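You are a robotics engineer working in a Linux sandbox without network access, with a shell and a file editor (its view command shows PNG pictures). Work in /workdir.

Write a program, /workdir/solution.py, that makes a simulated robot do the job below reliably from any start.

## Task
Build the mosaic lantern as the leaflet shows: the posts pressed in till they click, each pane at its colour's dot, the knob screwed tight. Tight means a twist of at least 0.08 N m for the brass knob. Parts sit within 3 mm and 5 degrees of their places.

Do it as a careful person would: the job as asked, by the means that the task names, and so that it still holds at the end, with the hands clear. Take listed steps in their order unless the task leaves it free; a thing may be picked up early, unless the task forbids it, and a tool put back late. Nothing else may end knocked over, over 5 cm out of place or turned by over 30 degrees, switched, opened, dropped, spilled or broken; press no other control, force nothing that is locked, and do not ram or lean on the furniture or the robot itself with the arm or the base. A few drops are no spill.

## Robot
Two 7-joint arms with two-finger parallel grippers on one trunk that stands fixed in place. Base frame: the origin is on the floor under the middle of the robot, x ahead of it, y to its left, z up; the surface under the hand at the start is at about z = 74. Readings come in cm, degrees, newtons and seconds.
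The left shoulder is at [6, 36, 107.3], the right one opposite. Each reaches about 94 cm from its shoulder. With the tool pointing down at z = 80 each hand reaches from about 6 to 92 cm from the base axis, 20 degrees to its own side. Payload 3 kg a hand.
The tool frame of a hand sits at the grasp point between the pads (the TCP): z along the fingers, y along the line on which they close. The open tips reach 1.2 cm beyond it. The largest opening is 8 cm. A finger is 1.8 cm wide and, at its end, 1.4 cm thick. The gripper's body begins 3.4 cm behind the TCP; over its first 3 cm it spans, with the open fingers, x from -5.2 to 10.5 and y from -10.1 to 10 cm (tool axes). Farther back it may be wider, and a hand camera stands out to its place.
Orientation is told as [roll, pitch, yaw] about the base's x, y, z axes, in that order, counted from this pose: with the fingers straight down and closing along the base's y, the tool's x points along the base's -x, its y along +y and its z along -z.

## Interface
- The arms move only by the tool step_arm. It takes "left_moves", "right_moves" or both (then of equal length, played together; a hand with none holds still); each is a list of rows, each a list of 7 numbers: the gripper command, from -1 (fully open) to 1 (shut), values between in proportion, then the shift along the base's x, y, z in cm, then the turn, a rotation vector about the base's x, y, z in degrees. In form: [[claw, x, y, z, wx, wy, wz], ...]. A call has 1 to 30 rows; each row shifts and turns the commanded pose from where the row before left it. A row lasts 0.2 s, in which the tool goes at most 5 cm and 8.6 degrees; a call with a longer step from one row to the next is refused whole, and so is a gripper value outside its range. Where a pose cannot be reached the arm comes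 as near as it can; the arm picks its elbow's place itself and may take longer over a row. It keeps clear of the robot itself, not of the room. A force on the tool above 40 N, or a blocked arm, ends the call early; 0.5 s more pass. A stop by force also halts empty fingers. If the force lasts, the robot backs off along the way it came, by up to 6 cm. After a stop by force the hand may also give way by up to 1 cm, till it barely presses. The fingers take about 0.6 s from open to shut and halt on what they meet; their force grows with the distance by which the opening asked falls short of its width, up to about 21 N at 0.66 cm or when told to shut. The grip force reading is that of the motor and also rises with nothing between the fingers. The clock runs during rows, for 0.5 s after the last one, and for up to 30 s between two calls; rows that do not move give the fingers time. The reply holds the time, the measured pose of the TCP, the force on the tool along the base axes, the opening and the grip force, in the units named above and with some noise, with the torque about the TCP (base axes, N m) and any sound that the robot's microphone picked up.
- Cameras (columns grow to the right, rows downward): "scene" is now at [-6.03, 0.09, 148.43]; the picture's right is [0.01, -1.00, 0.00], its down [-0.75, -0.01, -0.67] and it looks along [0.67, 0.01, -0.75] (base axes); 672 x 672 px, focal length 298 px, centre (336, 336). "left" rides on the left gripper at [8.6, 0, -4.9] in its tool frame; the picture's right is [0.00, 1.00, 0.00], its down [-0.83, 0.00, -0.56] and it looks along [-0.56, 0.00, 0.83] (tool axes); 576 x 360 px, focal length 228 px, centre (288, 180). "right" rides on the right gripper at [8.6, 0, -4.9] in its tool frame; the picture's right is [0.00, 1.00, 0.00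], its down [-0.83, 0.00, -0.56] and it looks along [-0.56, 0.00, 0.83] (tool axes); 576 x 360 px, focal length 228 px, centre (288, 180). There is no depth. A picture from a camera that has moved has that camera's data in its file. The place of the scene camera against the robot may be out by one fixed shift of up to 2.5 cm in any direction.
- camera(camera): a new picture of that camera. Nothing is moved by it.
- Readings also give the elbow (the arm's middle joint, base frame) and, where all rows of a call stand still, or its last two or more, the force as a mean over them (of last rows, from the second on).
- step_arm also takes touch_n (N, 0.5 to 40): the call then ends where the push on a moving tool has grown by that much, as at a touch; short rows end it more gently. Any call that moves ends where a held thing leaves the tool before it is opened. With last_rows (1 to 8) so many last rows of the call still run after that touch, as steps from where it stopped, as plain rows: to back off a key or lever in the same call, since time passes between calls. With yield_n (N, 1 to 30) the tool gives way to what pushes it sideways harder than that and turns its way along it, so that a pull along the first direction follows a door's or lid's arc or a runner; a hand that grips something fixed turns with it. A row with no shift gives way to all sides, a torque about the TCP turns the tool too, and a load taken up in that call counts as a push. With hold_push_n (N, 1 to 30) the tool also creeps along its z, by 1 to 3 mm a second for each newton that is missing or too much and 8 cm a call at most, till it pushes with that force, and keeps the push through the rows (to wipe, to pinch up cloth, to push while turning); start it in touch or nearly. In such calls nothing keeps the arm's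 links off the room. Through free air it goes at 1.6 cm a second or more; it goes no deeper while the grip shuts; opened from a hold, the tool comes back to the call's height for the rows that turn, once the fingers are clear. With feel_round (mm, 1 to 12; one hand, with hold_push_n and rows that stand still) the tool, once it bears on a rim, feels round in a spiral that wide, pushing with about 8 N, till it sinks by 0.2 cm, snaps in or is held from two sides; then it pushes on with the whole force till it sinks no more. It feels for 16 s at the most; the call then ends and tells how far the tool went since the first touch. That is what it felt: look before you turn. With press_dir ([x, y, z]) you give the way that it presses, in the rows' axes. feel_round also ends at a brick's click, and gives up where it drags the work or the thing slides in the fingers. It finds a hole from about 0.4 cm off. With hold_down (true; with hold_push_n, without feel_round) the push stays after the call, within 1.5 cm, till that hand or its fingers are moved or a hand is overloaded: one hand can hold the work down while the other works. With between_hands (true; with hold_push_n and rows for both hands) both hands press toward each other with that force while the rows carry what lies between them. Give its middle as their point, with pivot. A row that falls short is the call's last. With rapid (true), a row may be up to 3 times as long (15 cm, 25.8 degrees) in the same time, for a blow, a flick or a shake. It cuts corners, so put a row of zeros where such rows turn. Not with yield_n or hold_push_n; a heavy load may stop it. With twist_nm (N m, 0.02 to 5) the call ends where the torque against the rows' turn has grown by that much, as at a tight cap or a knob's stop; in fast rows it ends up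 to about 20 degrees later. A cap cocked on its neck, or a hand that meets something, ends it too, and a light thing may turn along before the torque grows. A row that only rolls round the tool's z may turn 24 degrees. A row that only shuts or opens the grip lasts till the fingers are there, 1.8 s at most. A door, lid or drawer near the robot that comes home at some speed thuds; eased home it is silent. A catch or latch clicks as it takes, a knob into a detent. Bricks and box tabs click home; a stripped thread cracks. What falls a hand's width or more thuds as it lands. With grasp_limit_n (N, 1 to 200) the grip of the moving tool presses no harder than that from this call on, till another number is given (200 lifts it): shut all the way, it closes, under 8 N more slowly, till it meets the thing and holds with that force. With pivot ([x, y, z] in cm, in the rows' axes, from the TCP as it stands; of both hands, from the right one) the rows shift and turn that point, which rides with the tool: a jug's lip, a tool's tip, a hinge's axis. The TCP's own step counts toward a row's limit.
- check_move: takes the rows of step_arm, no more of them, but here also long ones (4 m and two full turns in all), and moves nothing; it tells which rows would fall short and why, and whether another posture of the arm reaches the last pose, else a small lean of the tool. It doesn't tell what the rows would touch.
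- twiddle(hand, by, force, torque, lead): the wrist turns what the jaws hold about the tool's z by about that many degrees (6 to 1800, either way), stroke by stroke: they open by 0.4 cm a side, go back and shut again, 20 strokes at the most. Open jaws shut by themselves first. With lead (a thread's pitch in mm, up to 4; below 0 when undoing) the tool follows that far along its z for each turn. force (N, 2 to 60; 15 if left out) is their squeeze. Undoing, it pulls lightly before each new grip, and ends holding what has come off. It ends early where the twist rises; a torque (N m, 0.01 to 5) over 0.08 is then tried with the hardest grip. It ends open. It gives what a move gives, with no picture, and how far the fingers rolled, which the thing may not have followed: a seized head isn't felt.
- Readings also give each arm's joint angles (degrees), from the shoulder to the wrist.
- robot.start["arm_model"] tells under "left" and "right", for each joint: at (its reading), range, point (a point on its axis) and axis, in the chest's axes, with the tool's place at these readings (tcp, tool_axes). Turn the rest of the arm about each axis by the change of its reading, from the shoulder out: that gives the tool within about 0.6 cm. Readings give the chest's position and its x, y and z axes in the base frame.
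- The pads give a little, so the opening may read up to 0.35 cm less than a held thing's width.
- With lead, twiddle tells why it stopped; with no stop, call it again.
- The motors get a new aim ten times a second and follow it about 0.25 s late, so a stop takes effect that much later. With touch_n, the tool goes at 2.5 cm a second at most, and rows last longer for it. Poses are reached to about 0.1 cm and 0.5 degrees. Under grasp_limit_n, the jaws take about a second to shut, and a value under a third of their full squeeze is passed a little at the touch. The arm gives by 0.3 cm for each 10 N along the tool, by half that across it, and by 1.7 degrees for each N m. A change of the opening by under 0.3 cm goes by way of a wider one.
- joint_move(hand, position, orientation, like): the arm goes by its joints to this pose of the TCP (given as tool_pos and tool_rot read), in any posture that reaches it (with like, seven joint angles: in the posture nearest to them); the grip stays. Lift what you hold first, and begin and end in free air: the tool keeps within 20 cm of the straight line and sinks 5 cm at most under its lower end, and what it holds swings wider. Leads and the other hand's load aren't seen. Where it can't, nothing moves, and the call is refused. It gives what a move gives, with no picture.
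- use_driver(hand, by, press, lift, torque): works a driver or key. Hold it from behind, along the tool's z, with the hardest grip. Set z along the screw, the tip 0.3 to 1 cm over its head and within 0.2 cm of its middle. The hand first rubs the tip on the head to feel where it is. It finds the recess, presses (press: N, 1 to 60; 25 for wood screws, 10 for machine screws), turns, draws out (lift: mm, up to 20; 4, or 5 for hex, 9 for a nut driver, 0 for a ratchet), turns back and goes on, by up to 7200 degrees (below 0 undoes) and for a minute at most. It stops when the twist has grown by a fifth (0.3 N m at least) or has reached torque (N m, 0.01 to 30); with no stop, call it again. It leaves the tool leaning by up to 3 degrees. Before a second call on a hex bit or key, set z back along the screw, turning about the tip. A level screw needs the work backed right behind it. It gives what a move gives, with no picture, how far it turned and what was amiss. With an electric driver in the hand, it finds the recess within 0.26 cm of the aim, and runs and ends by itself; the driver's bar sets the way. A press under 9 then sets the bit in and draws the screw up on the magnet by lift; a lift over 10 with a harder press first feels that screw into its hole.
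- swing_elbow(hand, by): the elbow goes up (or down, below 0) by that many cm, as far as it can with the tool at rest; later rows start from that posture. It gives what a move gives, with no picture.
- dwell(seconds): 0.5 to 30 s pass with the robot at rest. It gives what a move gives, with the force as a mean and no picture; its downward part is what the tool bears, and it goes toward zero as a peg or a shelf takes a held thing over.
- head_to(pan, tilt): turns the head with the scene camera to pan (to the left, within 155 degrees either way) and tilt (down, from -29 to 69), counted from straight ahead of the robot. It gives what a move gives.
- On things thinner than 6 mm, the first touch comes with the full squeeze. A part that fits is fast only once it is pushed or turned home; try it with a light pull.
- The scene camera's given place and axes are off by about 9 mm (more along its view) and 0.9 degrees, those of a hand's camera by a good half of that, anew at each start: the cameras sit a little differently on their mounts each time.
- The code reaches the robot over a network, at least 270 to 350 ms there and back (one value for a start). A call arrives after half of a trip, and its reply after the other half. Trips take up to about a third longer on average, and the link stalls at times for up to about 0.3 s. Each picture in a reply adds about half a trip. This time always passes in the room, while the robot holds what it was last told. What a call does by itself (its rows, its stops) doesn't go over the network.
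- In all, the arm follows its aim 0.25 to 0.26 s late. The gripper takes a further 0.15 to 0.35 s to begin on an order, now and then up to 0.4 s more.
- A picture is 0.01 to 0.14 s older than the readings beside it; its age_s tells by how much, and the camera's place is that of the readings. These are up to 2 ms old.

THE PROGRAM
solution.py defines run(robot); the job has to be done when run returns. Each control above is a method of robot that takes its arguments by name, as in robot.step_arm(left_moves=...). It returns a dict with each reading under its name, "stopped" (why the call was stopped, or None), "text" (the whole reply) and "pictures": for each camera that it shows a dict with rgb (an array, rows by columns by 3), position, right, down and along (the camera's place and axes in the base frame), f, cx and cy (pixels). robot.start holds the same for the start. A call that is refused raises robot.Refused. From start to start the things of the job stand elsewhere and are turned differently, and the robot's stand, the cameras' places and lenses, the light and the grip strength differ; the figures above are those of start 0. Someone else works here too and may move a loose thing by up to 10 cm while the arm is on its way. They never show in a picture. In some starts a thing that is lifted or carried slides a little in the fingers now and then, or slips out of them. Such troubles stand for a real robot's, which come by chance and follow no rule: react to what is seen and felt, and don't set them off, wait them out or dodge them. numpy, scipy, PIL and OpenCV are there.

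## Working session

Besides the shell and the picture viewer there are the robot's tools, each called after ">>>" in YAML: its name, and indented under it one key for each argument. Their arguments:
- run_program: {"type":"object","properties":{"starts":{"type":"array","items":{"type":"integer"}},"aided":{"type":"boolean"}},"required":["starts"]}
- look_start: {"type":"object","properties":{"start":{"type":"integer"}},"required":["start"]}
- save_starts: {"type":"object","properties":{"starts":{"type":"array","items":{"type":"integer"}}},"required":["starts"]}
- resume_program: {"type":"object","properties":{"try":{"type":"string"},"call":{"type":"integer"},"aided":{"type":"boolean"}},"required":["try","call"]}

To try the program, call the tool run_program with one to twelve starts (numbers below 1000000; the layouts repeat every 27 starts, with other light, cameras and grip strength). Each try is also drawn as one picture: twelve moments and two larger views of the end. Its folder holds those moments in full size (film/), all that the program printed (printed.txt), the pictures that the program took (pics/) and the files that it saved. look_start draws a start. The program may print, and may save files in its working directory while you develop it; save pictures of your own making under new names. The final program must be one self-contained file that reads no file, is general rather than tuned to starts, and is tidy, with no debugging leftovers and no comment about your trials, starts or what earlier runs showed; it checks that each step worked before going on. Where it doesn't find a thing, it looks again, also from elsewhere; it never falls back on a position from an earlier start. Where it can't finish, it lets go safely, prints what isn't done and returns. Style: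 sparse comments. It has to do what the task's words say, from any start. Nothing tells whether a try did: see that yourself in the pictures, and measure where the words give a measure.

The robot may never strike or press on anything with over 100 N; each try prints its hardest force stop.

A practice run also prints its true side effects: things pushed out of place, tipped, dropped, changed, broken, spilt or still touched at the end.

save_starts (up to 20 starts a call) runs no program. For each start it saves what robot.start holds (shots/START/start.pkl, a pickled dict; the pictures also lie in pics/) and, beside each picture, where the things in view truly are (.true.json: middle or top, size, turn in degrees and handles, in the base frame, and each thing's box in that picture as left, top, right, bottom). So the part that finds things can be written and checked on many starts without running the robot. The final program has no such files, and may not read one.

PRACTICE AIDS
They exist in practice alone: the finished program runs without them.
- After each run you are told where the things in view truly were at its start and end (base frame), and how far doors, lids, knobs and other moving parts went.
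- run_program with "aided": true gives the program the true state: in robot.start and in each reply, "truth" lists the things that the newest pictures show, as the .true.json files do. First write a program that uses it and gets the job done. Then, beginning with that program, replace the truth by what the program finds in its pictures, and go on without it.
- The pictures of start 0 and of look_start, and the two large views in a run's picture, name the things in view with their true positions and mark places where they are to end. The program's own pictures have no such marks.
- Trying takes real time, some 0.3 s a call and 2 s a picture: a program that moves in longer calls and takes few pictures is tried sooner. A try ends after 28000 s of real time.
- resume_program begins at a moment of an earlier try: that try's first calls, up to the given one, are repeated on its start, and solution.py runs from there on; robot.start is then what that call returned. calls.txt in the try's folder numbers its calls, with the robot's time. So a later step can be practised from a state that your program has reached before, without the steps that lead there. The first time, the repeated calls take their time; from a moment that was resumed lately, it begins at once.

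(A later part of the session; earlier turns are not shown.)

```bash
cd /workdir; cat src/c_arm.py src/d_1scene.py
```

```text
# ---------------------------------------------------------------- the arms

def hand_boxes(opening):
    """Lower and upper corners of boxes round the hand, in the tool's frame; the fingertips come first."""
    pad = opening / 2
    return np.array([
        [(-0.95, pad, -0.9), (0.95, pad + 1.45, 1.2)],
        [(-0.95, -pad - 1.45, -0.9), (0.95, -pad, 1.2)],
        [(-1.1, pad + 0.3, -3.4), (1.1, pad + 2.1, -0.9)],
        [(-1.1, -pad - 2.1, -3.4), (1.1, -pad - 0.3, -0.9)],
        [(-2.2, -10.2, -12.0), (2.2, 10.2, -3.4)],
        [(-5.2, -1.8, -9.0), (-2.2, 1.8, -4.2)],
        [(2.2, -1.8, -10.0), (8.0, 1.8, -6.4)],
        [(7.7, -2.3, -8.5), (10.2, 2.3, -4.6)],
        [(10.2, -2.3, -8.5), (11.6, 2.3, -5.6)],
        [(-5.5, -9.5, -25.0), (5.5, 9.5, -11.0)],
    ])


def hand_corners(tool, opening, boxes=slice(None)):
    return apply(tool, np.concatenate([box_corners(box) for box in hand_boxes(opening)[boxes]]))


def hand_clearance(tool, opening, obstacles):
    """The least room between the hand and the obstacle points or (fingers apart) the table."""
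    boxes = hand_boxes(opening)
    room = hand_corners(tool, opening, slice(4, None))[:, 2].min() - TABLE
    points = apply(inverse(tool), obstacles)
    points = points[(np.abs(points[:, :2]).max(axis=1) < 14) & (points[:, 2] < 4)][:, None]
    if len(points):
        outside = np.maximum(boxes[:, 0] - points, points - boxes[:, 1]).clip(0)
        room = min(room, np.sqrt((outside ** 2).sum(axis=2).min()))
    return room


class Arm:
    def __init__(self, robot, hand):
        self.robot, self.hand = robot, hand
        self.side = 1 if hand == "left" else -1
        self.shoulder = np.array([6.0, 36.0 * self.side, 107.3])
        self.home = tool_at([48, 42 * self.side, TABLE + 30], 0)
        self.lens = Lens()
        self.opening = 8.0
        self.load = None  # the part in the fingers
        self.hold = None  # its pose in the tool's frame
        self.gripped = None  # its width between the pads
        self.view = None  # the latest picture
        self.clicked = False
        self.posture = robot.start[hand + "_joint angles"]
        self.read(robot.start)

    def read(self, reply):
        self.pose = shift(*reply[self.hand + "_tool_pos"])
        self.pose[:3, :3] = Rotation.from_euler("xyz", reply[self.hand + "_tool_rot"], degrees=True).as_matrix()
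        self.pose = self.pose @ FINGERS_DOWN
        self.width = reply[self.hand + "_width"]
        self.clicked |= "snap" in reply["text"]
        self.stopped = reply["stopped"] or ""
        if self.load:
            self.load.pose = self.pose @ self.hold

    def surface(self):
        return apply(self.pose, skin([box_corners(box) for box in hand_boxes(self.width)], 1.0))

    def slack(self, tool):
        """How much farther the elbow could comfortably stretch at this pose."""
        axis = tool[:3, 2]
        reach = spot(tool) - 20.7 * axis - self.shoulder
        return 70.5 - np.linalg.norm(reach - 8.8 * unit(reach - axis * (reach @ axis)))

    def twist(self, tool):
        """The wrist's roll; the joint allows about -205 to 115."""
        roll = self.side * (heading(tool[:3, 1]) - 90 - heading(spot(tool) - self.shoulder))
        return (roll + 225) % 360 - 225

    def strain(self, tool):
        slack, twist = self.slack(tool), self.twist(tool)
        outward = tool[:3, 2] @ direction(heading(spot(tool) - self.shoulder))
        if slack < -0.3 or not -175 < twist < 100 or outward > 0.65:
            return np.inf
        return 0.5 * max(0, 3 - slack) + ((twist + 10) / 110) ** 2

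    def rows(self, start, end, pace):
        """A straight line along which the wrist rolls the way its joint allows."""
        yaws = [heading(spot(p) - self.shoulder) + self.side * self.twist(p) for p in (start, end)]
        lean = turn_between(turn(z=-yaws[0]) @ start, turn(z=-yaws[1]) @ end)
        line, roll = spot(end) - spot(start), yaws[1] - yaws[0]
        n = int(max(np.linalg.norm(line) / pace, (abs(roll) + np.linalg.norm(lean)) / 8)) + 1
        steps = [turn(z=yaws[0] + roll * k / n) @ turn(*lean * k / n) @ turn(z=-yaws[0]) for k in range(n + 1)]
        return [[*line / n, *turn_between(a, b)] for a, b in zip(steps, steps[1:])]

    def play(self, rows, **guard):
        claw = float(np.clip(1 - self.opening / 4, -1, 1))
        for first in range(0, len(rows), 30):
            moves = [[claw, *map(float, row)] for row in rows[first:first + 30]]
            self.read(self.robot.step_arm(**{self.hand + "_moves": moves}, **guard))
            self.check_load()
            if self.stopped and not guard and "left the tool" not in self.stopped:
                raise Trouble(f"the {self.hand} arm was stopped on its way")
            if self.stopped:
                return False
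        return True

    def check_load(self):
        if self.load and ("left the tool" in self.stopped or self.width < self.gripped / 2):
            part = self.load
            self.let_go(self.gripped)
            raise Lost(part, "slipped out of the fingers")

    def move(self, *goals, pace=4.0, rest=2, **guard):
        """Goes through the goals; False if something ended the move early."""
        legs = zip((self.pose,) + goals, goals)
        return self.play([row for a, b in legs for row in self.rows(a, b, pace)] + [[0] * 6] * rest, **guard)

    def rise(self, by, **options):
        return self.move(shift(z=by) @ self.pose, **options)

    def above(self, tool):
        return self.pose[2, 3] - tool[2, 3]

    def get_clear(self):
        """Lifts an empty hand above everything on the table and opens it."""
        if not self.load:
            if self.pose[2, 3] < TRAVEL - 0.3:
                self.move(at_height(self.pose, TRAVEL), rest=0)
            self.opening = 8.0

    def travel(self, goal, **options):
        """Up, across above everything on the table, and down."""
        height = max(TRAVEL, min(self.pose[2, 3], goal[2, 3]))
        over = [at_height(p, height) for p in (self.pose, goal) if p[2, 3] < height - 0.3]
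        self.move(*over, goal, pace=3.0 if self.load else 4.5, **options)

    def withdraw(self, by):
        """Draws the empty hand back from a sideways pose and brings the arm to its usual posture."""
        self.move(self.pose @ shift(z=-by), pace=1.5, rest=0)
        halfway = tool_at((spot(self.pose) + spot(self.home)) / 2, heading(self.pose[:3, 1]) - 90)
        self.travel(at_height(halfway, self.home[2, 3]), rest=0)
        self.travel(self.home)
        with contextlib.suppress(self.robot.Refused):
            self.read(self.robot.joint_move(hand=self.hand, position=spot(self.home).tolist(), orientation=[0, 0, 0],
                                            like=self.posture))

    def settle(self, goal, point=(0, 0, 0), within=0.05, depth=0.15, tries=6):
        """Corrects till a point of the tool's frame stands where the goal has it."""
        for _ in range(tries):
            error = apply(goal, point) - apply(self.pose, point)
            askew = np.linalg.norm(turn_between(self.pose, goal)) > 0.6
            if np.hypot(*error[:2]) < within and abs(error[2]) < depth and not askew:
                break
            self.move(goal if askew else shift(*error * (0.8 if np.linalg.norm(error) < 0.25 else 1)) @ self.pose, rest=1)

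    def jaws(self, opening):
        self.opening = opening
        self.play([[0] * 6])

    def grip(self, part, pose, width):
        """Shuts the fingers; False, with them open again, if they do not meet something of this width."""
        opening = self.opening
        self.jaws(0.0)
        if abs(self.width - width) > 0.3:
            self.jaws(opening)
            return False
        self.load, self.hold, self.gripped = part, inverse(self.pose) @ pose, width
        self.hold[1, 3], self.clicked, part.fallen = 0, False, False
        return True

    def weigh(self):
        reply = self.robot.dwell(seconds=1.0)
        self.read(reply)
        self.check_load()
        return -reply[self.hand + "_mean force"][2]

    def let_go(self, by=1.2):
        self.load = None
        self.jaws(self.width + by)

    def ease_off(self, opening, wide):
        """Lets a pane come to rest between barely parted fingers before they leave it."""
        self.load, self.opening = None, wide
        rows = [[1 - opening / 4] + [0] * 6] * 5 + [[1 - wide / 4] + [0] * 6] + [[1 - wide / 4, 0, 0, 1, 0, 0, 0]] * 3
        self.read(self.robot.step_arm(**{self.hand + "_moves": rows}))

    def screw(self, most):
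        """Turns the knob till it is tight or (below 0) has come off; gives how far the fingers rolled."""
        way, rolled = float(np.sign(most)), 0
        while rolled < abs(most):
            reply = self.robot.twiddle(hand=self.hand, by=1440 * way, force=15, torque=0.14 if way > 0 else 0.5, lead=way)
            self.read(reply)
            rolled += max(abs(reply["fingers rolled"]), 100)
            if "torque" in self.stopped or self.width < 3:
                break
        self.opening = 4.5
        return rolled

    def look(self):
        self.view = View(self.robot.camera(camera=self.hand)["pictures"][self.hand], self)
        return self.view

    def views_from(self, poses):
        for pose in poses:
            self.travel(pose)
            yield self.look()

    def look_at(self, place, roll, tilt, back):
        """A view with the TCP set back from this place, or as near to that as the arm reaches."""
        outward = heading(place - self.shoulder)
        yaw = outward + self.side * roll
        tool = tool_at(place - back * direction(yaw), yaw, tilt)
        while self.slack(tool) < 1:
            tool = shift(*-0.5 * direction(outward)) @ tool
        self.travel(tool)
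        return self.look()


# ---------------------------------------------------------------- what is where

# How far a close look may correct a loose part (shifts and turns in its own frame), and the match it must reach.
LEEWAY = {
    "base": ((1.0, 1.0, 0, 0, 0, 5), 0.35),
    "holder": ((1.5, 1.5, 0, 0, 0, 6), 0.35),
    "rack": ((1.2, 1.2, 0, 0, 0, 4), 0.3),
    "post": ((0.2, 0.2, 0, 0, 0, 0), 0.3),
    "pane": ((0.6, 0.5, 0, 5.5, 0, 0), 0.3),
    "candle": ((2.5, 2.5, 0, 0, 0, 0), 0.45),
    "roof": ((2.0, 2.0, 0, 0, 0, 8), 0.5),
    "knob": ((2.0, 2.0, 0, 0, 0, 0), 0.3),
}
SEARCH_YAWS = {"holder": range(0, 180, 10), "rack": range(0, 180, 6), "roof": range(0, 60, 10)}


def squared(part):
    """The measured pose of a fallen part, without idle spin, and the nearest one in which it rests on a level floor."""
    pose, axis, middle = part.pose, part.pose[:3, 2], part.middle
    if lean(pose) < (28 if part.kind == "knob" else 5):
        pose = level = righting(axis, middle) @ pose
    elif part.kind == "pane":
        level = righting(pose[:3, 1], middle) @ pose
    else:
        pose, level = (shift(*middle) @ turn(z=heading(axis)) @ turn(y=angle) @ shift(z=-part.height / 2)
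                       for angle in (lean(pose), 90))
    return pose, shift(z=min((floor - part.at(level).lowest for floor in (TABLE, TABLE + RIM)), key=abs)) @ level


class Scene:
    def __init__(self):
        self.forget()

    def forget(self):
        self.base, self.holder, self.rack = Part("base"), Part("holder"), Part("rack")
        self.candle, self.roof, self.knob = Part("candle"), Part("roof"), Part("knob")
        self.posts = [Part("post") for _ in HOLES]
        self.panes = [Part("pane") for _ in SLOTS]
        self.parts = [self.base, self.holder, self.rack, self.roof, self.candle, self.knob, *self.posts, *self.panes]
        self.colours = None  # of the dots
        self.mat = None  # its corners
        self.leaflet = None

    def mark_mat(self, views):
        """The mat reaches round the kit and forward to the table's wooden edge; the leaflet stands behind it."""
        points = np.concatenate([part.surface()[:, :2] for part in self.parts])
        self.mat = low, high = points.min(axis=0) - 1.5, points.max(axis=0) + 1.5
        xs = np.arange(44, low[0] + 1, 0.5)
        grid = level_grid(xs, np.arange(low[1], high[1]), TABLE)
        wood = np.max([sample(view.likeness("wood", 1), view.project(grid)) for view in views], axis=0)
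        low[0] = max(xs[wood.mean(axis=1) > 0.5], default=low[0]) + 1
        behind = self.rack.position[0] + 12.5
        self.leaflet = np.array([(behind + 0.2 * z, y, TABLE + z) for y in range(-40, 41) for z in range(30)])

    def on_mat(self, points, margin=0):
        return (points > self.mat[0] - margin).all() and (points < self.mat[1] + margin).all()

    def others(self, *left_out):
        return [part for part in self.parts if part.pose is not None and part not in left_out]

    def obstacles(self, *left_out):
        parts = [part.at(levelled(part.pose)) if part.carrier else part for part in self.others(*left_out)]
        return np.concatenate([part.surface() for part in parts] + [self.leaflet])

    def group(self, part):
        return [part] + [other for other in self.parts if other.carrier is part]

    def move(self, part, move):
        for member in self.group(part):
            member.pose = move @ member.pose

    def put(self, part, pose):
        self.move(part, pose @ inverse(part.pose))

    def fitted(self, part):
        return part.carrier is self.base

    def search(self, part, views):
        """Looks for a standing part, with what it carries, all over the work area."""
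        members = self.group(part)
        yaws = SEARCH_YAWS.get(part.kind, [0])
        if part.pose is None:
            group = [part.at(np.eye(4))]
            group += [Part("post", hole) for hole in HOLDER_HOLES if part is self.holder]
            group += [Part("pane", slot) for slot in RACK_SLOTS if part is self.rack]
        else:
            group = moved(members, inverse(levelled(part.pose)))
            if part in (self.base, self.holder, self.rack):
                yaws = heading(part.pose[:3, 0]) + np.arange(-18, 19, 6)
        quality, pose = search(views, group, self.others(*members), yaws)
        if quality < LEEWAY[part.kind][1]:
            return False
        for member, model in zip(members + {"holder": self.posts, "rack": self.panes}.get(part.kind, []), group):
            member.pose, member.carrier = pose @ model.pose, None if member is part else part
            if member.origin is None and member.carrier in (self.holder, self.rack):
                member.origin = (part, model.pose)
        return True

    def search_fallen(self, part, views):
        """Takes the likeliest pose for a fallen part; gives how well the views bear it out."""
        others = self.others(part)
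        quality, pose = search_fallen(views, part, others)
        if part.origin:
            seated = part.at(part.origin[0].pose @ part.origin[1])
            seated.pose = refine(views, [seated], others, seated.pose, LEEWAY[part.kind][0]) @ seated.pose
            if match(views, [seated], others) > max(0.4, quality - 0.08):
                part.pose, part.carrier = seated.pose, part.origin[0]
                return 1.0
        if quality < 0.2 or not self.on_mat(part.at(pose).middle[:2], 9):
            return 0.0
        part.pose, level = squared(part.at(pose))
        flat = part.at(level)
        flat.pose = refine(views, [flat], others, shift(*flat.middle), (0.6, 0.6, 0, 0, 0, 6)) @ level
        if match(views, [flat], others) > quality - 0.08:
            part.pose = flat.pose
        return quality

    def sort_panes(self, views):
        """Gives each pane in the rack its colour and its lean."""
        trials = []
        for pane in self.panes:
            trials.append({})
            for colour in PANE_ORDER:
                trial, others = Part("pane", pane.pose, colour), self.others(pane)
                trial.pose = refine(views, [trial], others, pane.pose, (0, 0, 0, 5, 0, 0)) @ pane.pose
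                trials[-1][colour] = (match(views, [trial], others), trial.pose)
        order = max(itertools.permutations(PANE_ORDER * 2),
                    key=lambda colours: sum(trial[colour][0] for trial, colour in zip(trials, colours)))
        for pane, trial, colour in zip(self.panes, trials, order):
            pane.colour, pane.pose = colour, trial[colour][1]

    def see(self, part, views, spans=None):
        """Corrects a part's pose from close by; False if it is not there."""
        if part.carrier in (self.holder, self.rack) and not self.see(part.carrier, views):
            return False
        group, others = self.group(part), self.others(*self.group(part))
        move = refine(views, group, others, part.pose @ shift(z=0.7), spans or LEEWAY[part.kind][0])
        if match(views, moved(group, move), others) < LEEWAY[part.kind][1]:
            return False
        self.move(part, move)
        return True

    def see_tipped(self, pane, view):
        """Measures how far a pane in the base leans; False if this view does not show it well."""
        pane.pose = min((self.base.pose @ slot for slot in SLOTS), key=lambda p: gap(spot(p), pane.position))
        trial, others = pane.at(tipped(view, pane)), self.others(pane)
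        seen = view.sees(apply(trial.pose, level_grid(np.array([-1.5, 1.5]), np.array([-0.5, 0.5]), 10.2).reshape(-1, 3)), [])
        if not seen.all() or match([view], [trial], others) < 0.25:
            return False
        pane.pose = trial.pose
        return True

    def stands_still(self, part, view):
        """Whether the outline bears out a pose that was measured more finely before."""
        pose = part.pose
        still = self.see(part, [view]) and gap(spot(pose), part.position) < 0.3
        self.put(part, pose)
        return still

    def dots_near(self, view, radius):
        x, y, _ = self.base.position
        yaws = heading(self.base.pose[:3, 0]) + np.arange(-9, 10, 3)
        pose = search_base([view], ((x - radius, x + radius), (y - radius, y + radius)), self.colours, yaws)[0]
        return pose, sight_dots(view, pose, self.colours, self.others(self.base))

    def see_dots(self, view):
        """Measures the base by its dots; False if too few show."""
        pose, seen = self.base.pose, sight_dots(view, self.base.pose, self.colours, self.others(self.base))
        if len(seen) < 2:
            pose, seen = self.dots_near(view, 1.5)
        if len(seen) < 2:
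            return False
        pose, error = fit_base([(view, seen)], pose)
        if error < 0.6:
            self.put(self.base, pose)
        return error < 0.6

    def see_base(self, view):
        """Once the posts stand, they give the base's place as well as its dots do."""
        return self.see_dots(view) or all(map(self.fitted, self.posts)) and self.see(self.base, [view])

    def see_held(self, arm, view):
        """Measures how the load sits in the fingers, where it may have slid down."""
        part, frame, others = arm.load, levelled(view.tool), self.others(arm.load)
        if part.kind == "roof":
            move = refine([view], [part], others, frame, (0.5, 0.3, 1.2, 0, 0, 3))
        else:
            spare = part.height - (view.tool[2, 3] - part.position[2]) + 1.2
            lowered = shift(z=0.4 - spare / 2)
            move = refine([view], moved([part], lowered), others, frame, (0, 0.25, spare / 2 + 0.1, 0, 0, 0)) @ lowered
            if abs(move[2, 3]) < 0.4:
                move = refine([view], [part], others, frame, (0 if part.kind == "post" else 0.3, 0.25, 0, 0, 0, 0))
        if match([view], moved([part], move), others) < 0.25:
            return False
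        part.pose = move @ part.pose
        arm.hold = inverse(arm.pose) @ part.pose
        return True
```

```bash
cd /workdir; cat src/d_2hands.py
```

```text
# ---------------------------------------------------------------- looking, taking and putting

# How far above its seat a part first meets the rim of what takes it.
ENTRY = {"candle": 1.2, "post": 1.1, "pane": 1.2, "roof": 0.9}
# A pull above this means that something else has come up with the part.
HEAVY = {"post": 1.1, "pane": 0.85, "knob": 1.4}
# Places (x, y to the hand's own side, height, yaw to the middle) from which the hands look over the table.
LOOKOUTS = ((58, 19, 30, 0), (63, 27, 33, 35), (53, 15, 26, -15))
# Roll, tilt, height and setback of the tool for the views of the base that calibrate a camera.
CALIBRATION_POSES = ((65, 18, 21, 12), (65, 0, 15, 0), (0, 0, 14.5, 1), (0, 22, 22, 14), (-55, 0, 21, 2), (-110, 0, 15, 0))
TILTS = (0, 5, 10, 15, 20, 25)
NUDGES = ((0, 0), (0, 0.12), (0, -0.12), (0.17, 0), (-0.17, 0))
WIGGLE = [[0, 0, 0, 0, 0, yaw] for yaw in (1.5, 0, -3, 0, 2.2, 0, -0.7, 0)]
# Points under the hand's body and camera, in the tool's frame.
SHADOW = np.array([(0, y, 0) for y in range(-8, 9, 2)] + [(x, 0, 0) for x in (-3, 3, 6, 9)])

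Option = collections.namedtuple("Option", "cost arm tool opening purpose", defaults=[None])


def cheapest(options, obstacles):
    """The best option once the room round the hand is counted, also on its way in and out; None if none has room."""
    best = None
    for option in sorted(options, key=lambda option: option.cost):
        if option.cost >= (best.cost if best else np.inf):
            break
        room = np.inf
        for tool in [option.tool] + [way for by in (3, 6, 9) for way in (shift(z=by) @ option.tool, option.tool @ shift(z=-by))]:
            room = min(room, hand_clearance(tool, option.opening, obstacles))
            cost = option.cost + 2 * max(0, 1.2 - room)
            if room < 0.1 or best and cost >= best.cost:
                break
        else:
            best = option._replace(cost=cost)
    return best


class Hands(Scene):
    def __init__(self, robot):
        super().__init__()
        self.left, self.right = self.arms = Arm(robot, "left"), Arm(robot, "right")

    def other(self, arm):
        return self.right if arm is self.left else self.left

    def use(self, arm):
        """Takes the other arm out of this one's way."""
        idle = self.other(arm)
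        if gap(spot(idle.pose), spot(idle.home)) > 3:
            idle.travel(idle.home)
        return arm

    # ------------------------------------------------------------ looking

    def overview(self, lookout):
        x, y, height, yaw = lookout
        views = []
        for arm in sorted(self.arms, key=lambda a: a.side * a.pose[1, 3]):
            arm.get_clear()
            arm.travel(tool_at([x, y * arm.side, TABLE + height], -yaw * arm.side))
            views.append(arm.look())
        return views

    def survey(self):
        """Finds the base, checks both cameras on its dots and then finds the rest."""
        self.forget()
        for lookout in LOOKOUTS:
            views = self.overview(lookout)
            self.base.pose, self.colours = search_base(views, WORK_AREA)
            if self.calibrate():
                break
        else:
            raise Trouble("the base cannot be found")
        for part in (self.holder, self.rack, self.roof, self.candle, self.knob):
            if not self.search(part, views):
                views = views + self.find(part)
        self.sort_panes(views)
        self.mark_mat(views)

    def calibrate(self):
        centre, sightings = self.base.position, []
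        for arm in (self.right, self.left):
            self.use(arm).lens.offset, missed = np.eye(4), 0
            for roll, tilt, height, back in CALIBRATION_POSES:
                view = arm.look_at(centre + height * UP, roll, tilt, back)
                sightings.append((view, self.dots_near(view, 2.5)[1]))
                missed += len(sightings[-1][1]) < 3
                if missed > 2:
                    return False
        sightings = [(view, seen) for view, seen in sightings if len(seen) > 1]
        self.base.pose, error = fit_lenses([arm.lens for arm in self.arms], sightings, self.base.pose)
        return error < 0.5

    def find(self, part):
        """Looks the table over, from more and more places, for a standing part that is not where it was thought to be."""
        views = []
        for lookout in LOOKOUTS:
            views += self.overview(lookout)
            if self.search(part, views):
                return views
        raise Lost(part, "cannot be found")

    def viewpoints(self, arm, tool, for_load):
        """Poses turned like this one, best first, that show the base's dots and the load's foot against the mat."""
        rims = apply(self.base.pose, (DOTS[:, None] + rings((0.5, 0), sides=4)).reshape(-1, 3))
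        standing, ranked = self.others(self.base, arm.load), []
        for back, aside in itertools.product((-6, -2, 2, 6, 10), (-12, -8, -4, 0, 4, 8, 12)):
            pose = tool.copy()
            pose[:3, 3] = self.base.position + back * tool[:3, 0] - 20 * tool[:3, 2] + aside * tool[:3, 1]
            pose = at_height(pose, TRAVEL + 0.5)
            if arm.strain(pose) == np.inf or self.other(arm).side * pose[1, 3] > 18:
                continue
            view, load = arm.view.imagined(pose), [arm.load.at(pose @ arm.hold)] if arm.load else []
            merit = min(4, view.sees(rims, standing + load).reshape(6, 4).all(axis=1).sum())
            merit -= 3 * (merit < 2) + 0.06 * gap(spot(pose), spot(tool)) + 0.3 * arm.strain(pose)
            if for_load and arm.load.kind != "roof":
                foot = load[0].position + SHAPES[arm.load.kind][0][:, 0].max() * levelled(pose)[:3, 0]
                rays = foot + rings(*((0.7, z) for z in (1, 0, -1, -2, -3)), sides=4) - spot(view.camera)
                behind = spot(view.camera) + rays * (TABLE - view.camera[2, 3]) / rays[:, 2:]
                clear = view.sees(behind, standing) & (np.abs(behind[:, 0] - 70) < 16) & (np.abs(behind[:, 1]) < 30)
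                merit += 8 * clear.mean() + 3 * clear.all()
            ranked.append((merit, pose))
        return [pose for _, pose in sorted(ranked, key=lambda item: -item[0])[:5:2]]

    def show_load(self, arm):
        """Holds the load upright for the other hand's camera, which measures how it sits in the fingers."""
        part, looker = arm.load, self.other(arm)
        tilt = np.degrees(np.arctan2(-arm.hold[0, 2], -arm.hold[2, 2]))
        self.use(arm).rise(max(0, TABLE + 27 - arm.pose[2, 3]), pace=2.5, rest=0)
        arm.travel(tool_at((60, 6 * arm.side, TABLE + 27), -100 * arm.side, tilt))
        looker.get_clear()
        views = list(looker.views_from(tool_at(part.middle + 8 * UP - 15 * direction(yaw), yaw, 15)
                                       for yaw in arm.side * np.array([42, 80, 118])))
        for spans in ((2.5, 0.2, 2.5, 0, 16, 0), (0.6, 0.2, 0.6, 1.5, 4, 1.5)):
            part.pose = refine(views, [part], self.others(part), arm.pose, spans) @ part.pose
        if match(views, [part], self.others(part)) < 0.3:
            raise Trouble(f"the {part} cannot be seen in the fingers")
        arm.hold = inverse(arm.pose) @ part.pose

    def inspect(self, arm, tool):
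        """Measures how the load, if any, sits in the fingers, and where the base stands."""
        if arm.load:
            if not any(self.see_held(arm, view) for view in self.use(arm).views_from(self.viewpoints(arm, tool, True))):
                self.show_load(arm)
            elif self.stands_still(self.base, arm.view) if arm.load is self.roof else self.see_base(arm.view):
                return
        looker = self.other(arm) if arm.load is self.roof else arm
        for _ in range(2):
            poses = self.viewpoints(self.use(looker), tool if looker is arm else looker.home, False)
            if any(self.see_base(view) for view in looker.views_from(poses)):
                self.use(arm)
                return
            self.find(self.base)
        raise Trouble("the base cannot be measured")

    # ------------------------------------------------------------ choosing how to hold

    def seat_for(self, part):
        """The part's seat in the base: of several, the free one farthest from the left arm."""
        if not part.origin:
            return {"candle": RECESS, "roof": EAVES, "knob": EAVES @ STUD}[part.kind]
        seats = HOLES if part.kind == "post" else [slot for slot, dot in zip(SLOTS, self.colours) if dot == part.colour]
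        taken = [other.position for other in self.group(self.base)]
        free = [seat for seat in seats if all(gap(spot(self.base.pose @ seat), place) > 1.5 for place in taken)]
        return max(free, key=lambda seat: gap(spot(self.base.pose @ seat), self.left.shoulder))

    def target(self, part):
        return self.base.pose @ self.seat_for(part)

    def spins(self, part, pose):
        return [pose @ turn(z=spin) for spin in SPINS.get(part.kind, ANY_SPIN)]

    def strain_at(self, arm, part, target, grip):
        return min(arm.strain(pose @ grip) for pose in self.spins(part, target))

    def handing_costs(self, part):
        """For each arm, how hard it is for the other one to fit a post or pane that it hands over."""
        grips = {tilt: tool_at(GRASPS[part.kind][0] * UP, 0, tilt) for tilt in TILTS}
        return {arm: min(self.strain_at(self.other(arm), part, self.target(part), grip) + 0.08 * tilt
                         for tilt, grip in grips.items()) if part.origin else 0 for arm in self.arms}

    def plan_grasp(self, part, target, arms, giver=None):
        """The arm and tool pose that take the standing part so that it can be set at the target."""
        height, _, opening = GRASPS[part.kind]
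        place, options = levelled(part.pose), []
        for arm, tilt in itertools.product(arms, TILTS):
            for yaw in SPINS["pane"] if giver or part.kind == "pane" else ANY_SPIN:
                grip = tool_at(height * UP, yaw, tilt)
                cost = arm.strain(place @ grip) + 0.08 * tilt + (arm is self.left)
                if cost < np.inf:
                    options.append(Option(cost + self.strain_at(arm, part, target, grip), arm, place @ grip, opening))
        best = cheapest(options, np.concatenate([self.obstacles(part)] + ([giver.surface()] if giver else [])))
        if not best:
            raise (Trouble(f"the {part} cannot be handed over") if giver else Lost(part, "cannot be got at"))
        return best.arm, best.tool

    def plan_release(self, arm, target):
        """The tool pose that best sets the load at the target, or at a pose that looks the same."""
        tools = [pose @ inverse(arm.hold) for pose in self.spins(arm.load, target)]
        best = cheapest([Option(arm.strain(tool) + 0.002 * np.linalg.norm(turn_between(arm.pose, tool)), arm, tool, arm.width + 1.2)
                         for tool in tools], self.obstacles(arm.load))
        if not best:
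            raise Trouble(f"the {arm.load} cannot be brought to its place")
        return best.tool

    # ------------------------------------------------------------ taking

    def close_in(self, arm, part, tool):
        """Lowers the open fingers round a standing part; False if they meet something."""
        leaning = apply(part.pose, part.height * UP) - part.position - part.height * UP
        arm.move(shift(*leaning + (part.height - GRASPS[part.kind][0] + 1.8) * UP) @ tool, rest=0)
        if not arm.move(tool, pace=0.5, touch_n=8, rest=1):
            return False
        arm.settle(tool, within=0.08, tries=3)
        return True

    def reach_for(self, part, target, arms):
        """Brings open fingers round a standing part, after a close look at it."""
        height, _, opening = GRASPS[part.kind]
        misses = 0
        for _ in range(5):
            arm, tool = self.plan_grasp(part, target, arms)
            poses = [shift(z=part.height - height + 5) @ tool]
            if part.kind == "pane" and not self.fitted(part):  # seen edge-on, a pane hardly shows where its ends are
                poses.insert(0, min((poses[0] @ shift(y=aside) for aside in (-5, 5)), key=arm.strain))
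            self.use(arm).travel(at_height(poses[0], max(TRAVEL, poses[0][2, 3])), rest=0)
            arm.opening, expected, views = opening, part.position, []
            for pose in poses:
                arm.move(pose, pace=3)
                views.append(arm.look())
            if not (self.fitted(part) or self.see(part, views)):
                misses += 1
                if misses > 2:
                    break
                self.find(part.carrier or part)
            elif gap(expected, part.position) < 1.5 and self.close_in(arm, part, self.plan_grasp(part, target, [arm])[1]):
                return arm
        raise Lost(part, "is not where it was seen")

    def draw_out(self, arm):
        """Lifts the load; False, with it put back, if what it stood in comes along."""
        part, pose = arm.load, arm.load.pose
        if part.kind == "pane" and part.upright:
            arm.play(WIGGLE)  # gripped slightly askew, a pane binds in its slot
        carrier, part.carrier = part.carrier, None
        arm.rise(2.5, pace=0.8, rest=0)
        if part.kind in HEAVY and all(arm.weigh() > HEAVY[part.kind] for _ in range(2)):
            arm.rise(-2.6, pace=0.4, touch_n=5)
            arm.let_go()
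            part.pose, part.carrier = pose, carrier
        return arm.load is part

    def take(self, part, target, arms):
        for _ in range(4):
            arm = self.reach_for(part, target, arms)
            if arm.grip(part, levelled(part.pose), GRASPS[part.kind][1]) and self.draw_out(arm):
                return arm
        raise Lost(part, "cannot be gripped")

    # ------------------------------------------------------------ putting

    def enter(self, arm, tool, force):
        """Lowers the load's foot past the rim and presses it home; False if it bears on something first."""
        entry, foot = ENTRY[arm.load.kind], spot(arm.hold)
        if arm.above(tool) > entry + 3:
            over = shift(z=11.3 if arm.load.kind == "pane" else entry + 4) @ tool
            arm.move(at_height(tool, arm.pose[2, 3]), over, pace=3, rest=1)
            arm.settle(over, foot, within=0.12, tries=2)
        near = shift(z=entry + 0.4) @ tool
        if not arm.move(near, pace=0.5, touch_n=6, rest=1) or arm.clicked:
            return arm.clicked
        arm.settle(near, foot)
        for _ in range(3):
            arm.rise(-arm.above(tool) - 0.03 * force - 0.5, pace=0.15, touch_n=force, rest=0)
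            if arm.clicked or not 0.25 < arm.above(tool) < entry - 0.15:
                break
        return arm.clicked or arm.above(tool) < entry / 2

    def insert(self, arm, seat, force):
        """Sets the load into its seat in the base."""
        part = arm.load
        for attempt, spread in enumerate((1, 2, 1, 3)):
            if attempt == 2:
                self.show_load(arm)
            self.inspect(arm, self.plan_release(arm, self.base.pose @ seat))
            tool = self.plan_release(arm, self.base.pose @ seat)
            for nudge in spread * np.array(NUDGES):
                if self.enter(arm, shift(*tool[:3, :2] @ nudge * (1, 1, 0)) @ tool, force):
                    return tool
                if arm.above(tool) > ENTRY[part.kind] + 0.7:
                    break
                arm.rise(0.6)
            arm.rise(2, pace=0.8, rest=0)
        raise Trouble(f"the {part} does not go in")

    def resting(self, arm):
        """The tool, over the origin, that lays a post or pane down or stands anything else up as well as it can."""
        ranked = []
        for tilt in range(-65, 41, 5):
            tool = tool_at((0, 0, 0), 0, tilt)
            load = arm.load.at(tool @ arm.hold)
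            lowest = min(load.lowest, hand_corners(tool, arm.width, slice(2))[:, 2].min(),
                         hand_corners(tool, arm.width, slice(2, None))[:, 2].min() - 0.6)
            askew = abs(lean(load.pose) - 90 * (arm.load.origin is not None))
            ranked.append((askew + 30 * (load.lowest - lowest), shift(z=-lowest) @ tool))
        return min(ranked, key=lambda item: item[0])[1]

    def place_costs(self, part, least_room):
        """A function that tells how ill a pose on the mat suits the part, which is to be taken up from there."""
        obstacles, handing = self.obstacles(part), self.handing_costs(part)
        low, tall = (cKDTree(obstacles[obstacles[:, 2] > TABLE + z, :2]) for z in (0, 4))

        def taking(pose):
            tool = tool_at(apply(pose, 2 * UP), heading(pose[:3, 2]) if lean(pose) > 45 else 0)
            headroom = tall.query(apply(tool, SHADOW)[:, :2])[0].min()
            return 4 * max(0, 4.5 - headroom) + min(12, *(arm.strain(tool) + handing[arm] for arm in self.arms))

        def cost(pose):
            points = apply(pose, CORES[part.kind])[:, :2]
            room = low.query(points)[0].min() if self.on_mat(points, 2) else 0
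            if room < least_room:
                return np.inf
            return max(0, 4 - room) + 4 * (not self.on_mat(points)) + min(map(taking, part.at(pose).ways_up()))

        return cost

    def put_down(self, arm, allowed=lambda place: True):
        """Sets the load on a free patch of the mat."""
        part, rest, cost, options = arm.load, self.resting(arm), self.place_costs(arm.load, 1.5), []
        places = level_grid(*(np.arange(low + 1, high, 2) for low, high in zip(*self.mat)), TABLE).reshape(-1, 3)
        for place, yaw in itertools.product(filter(allowed, places), range(0, 360, 30)):
            tool = shift(*place) @ turn(z=yaw) @ rest
            strain = arm.strain(tool) + 0.03 * gap(place, spot(arm.pose))
            if strain < np.inf:
                options.append(Option(strain + cost(tool @ arm.hold), arm, tool, arm.width + 1.2))
        best = cheapest(options, self.obstacles(part))
        if not best:
            raise Trouble(f"there is no room to put the {part} down")
        self.use(arm).travel(shift(z=4) @ best.tool)
        if arm.move(shift(z=1) @ best.tool, pace=0.3, touch_n=5):
            arm.move(shift(z=0.15) @ best.tool, pace=0.1, touch_n=5)
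        arm.let_go()
        part.fallen = part.origin is not None or lean(part.pose) > 3
        part.pose = squared(part)[1]
        arm.withdraw(5)
```

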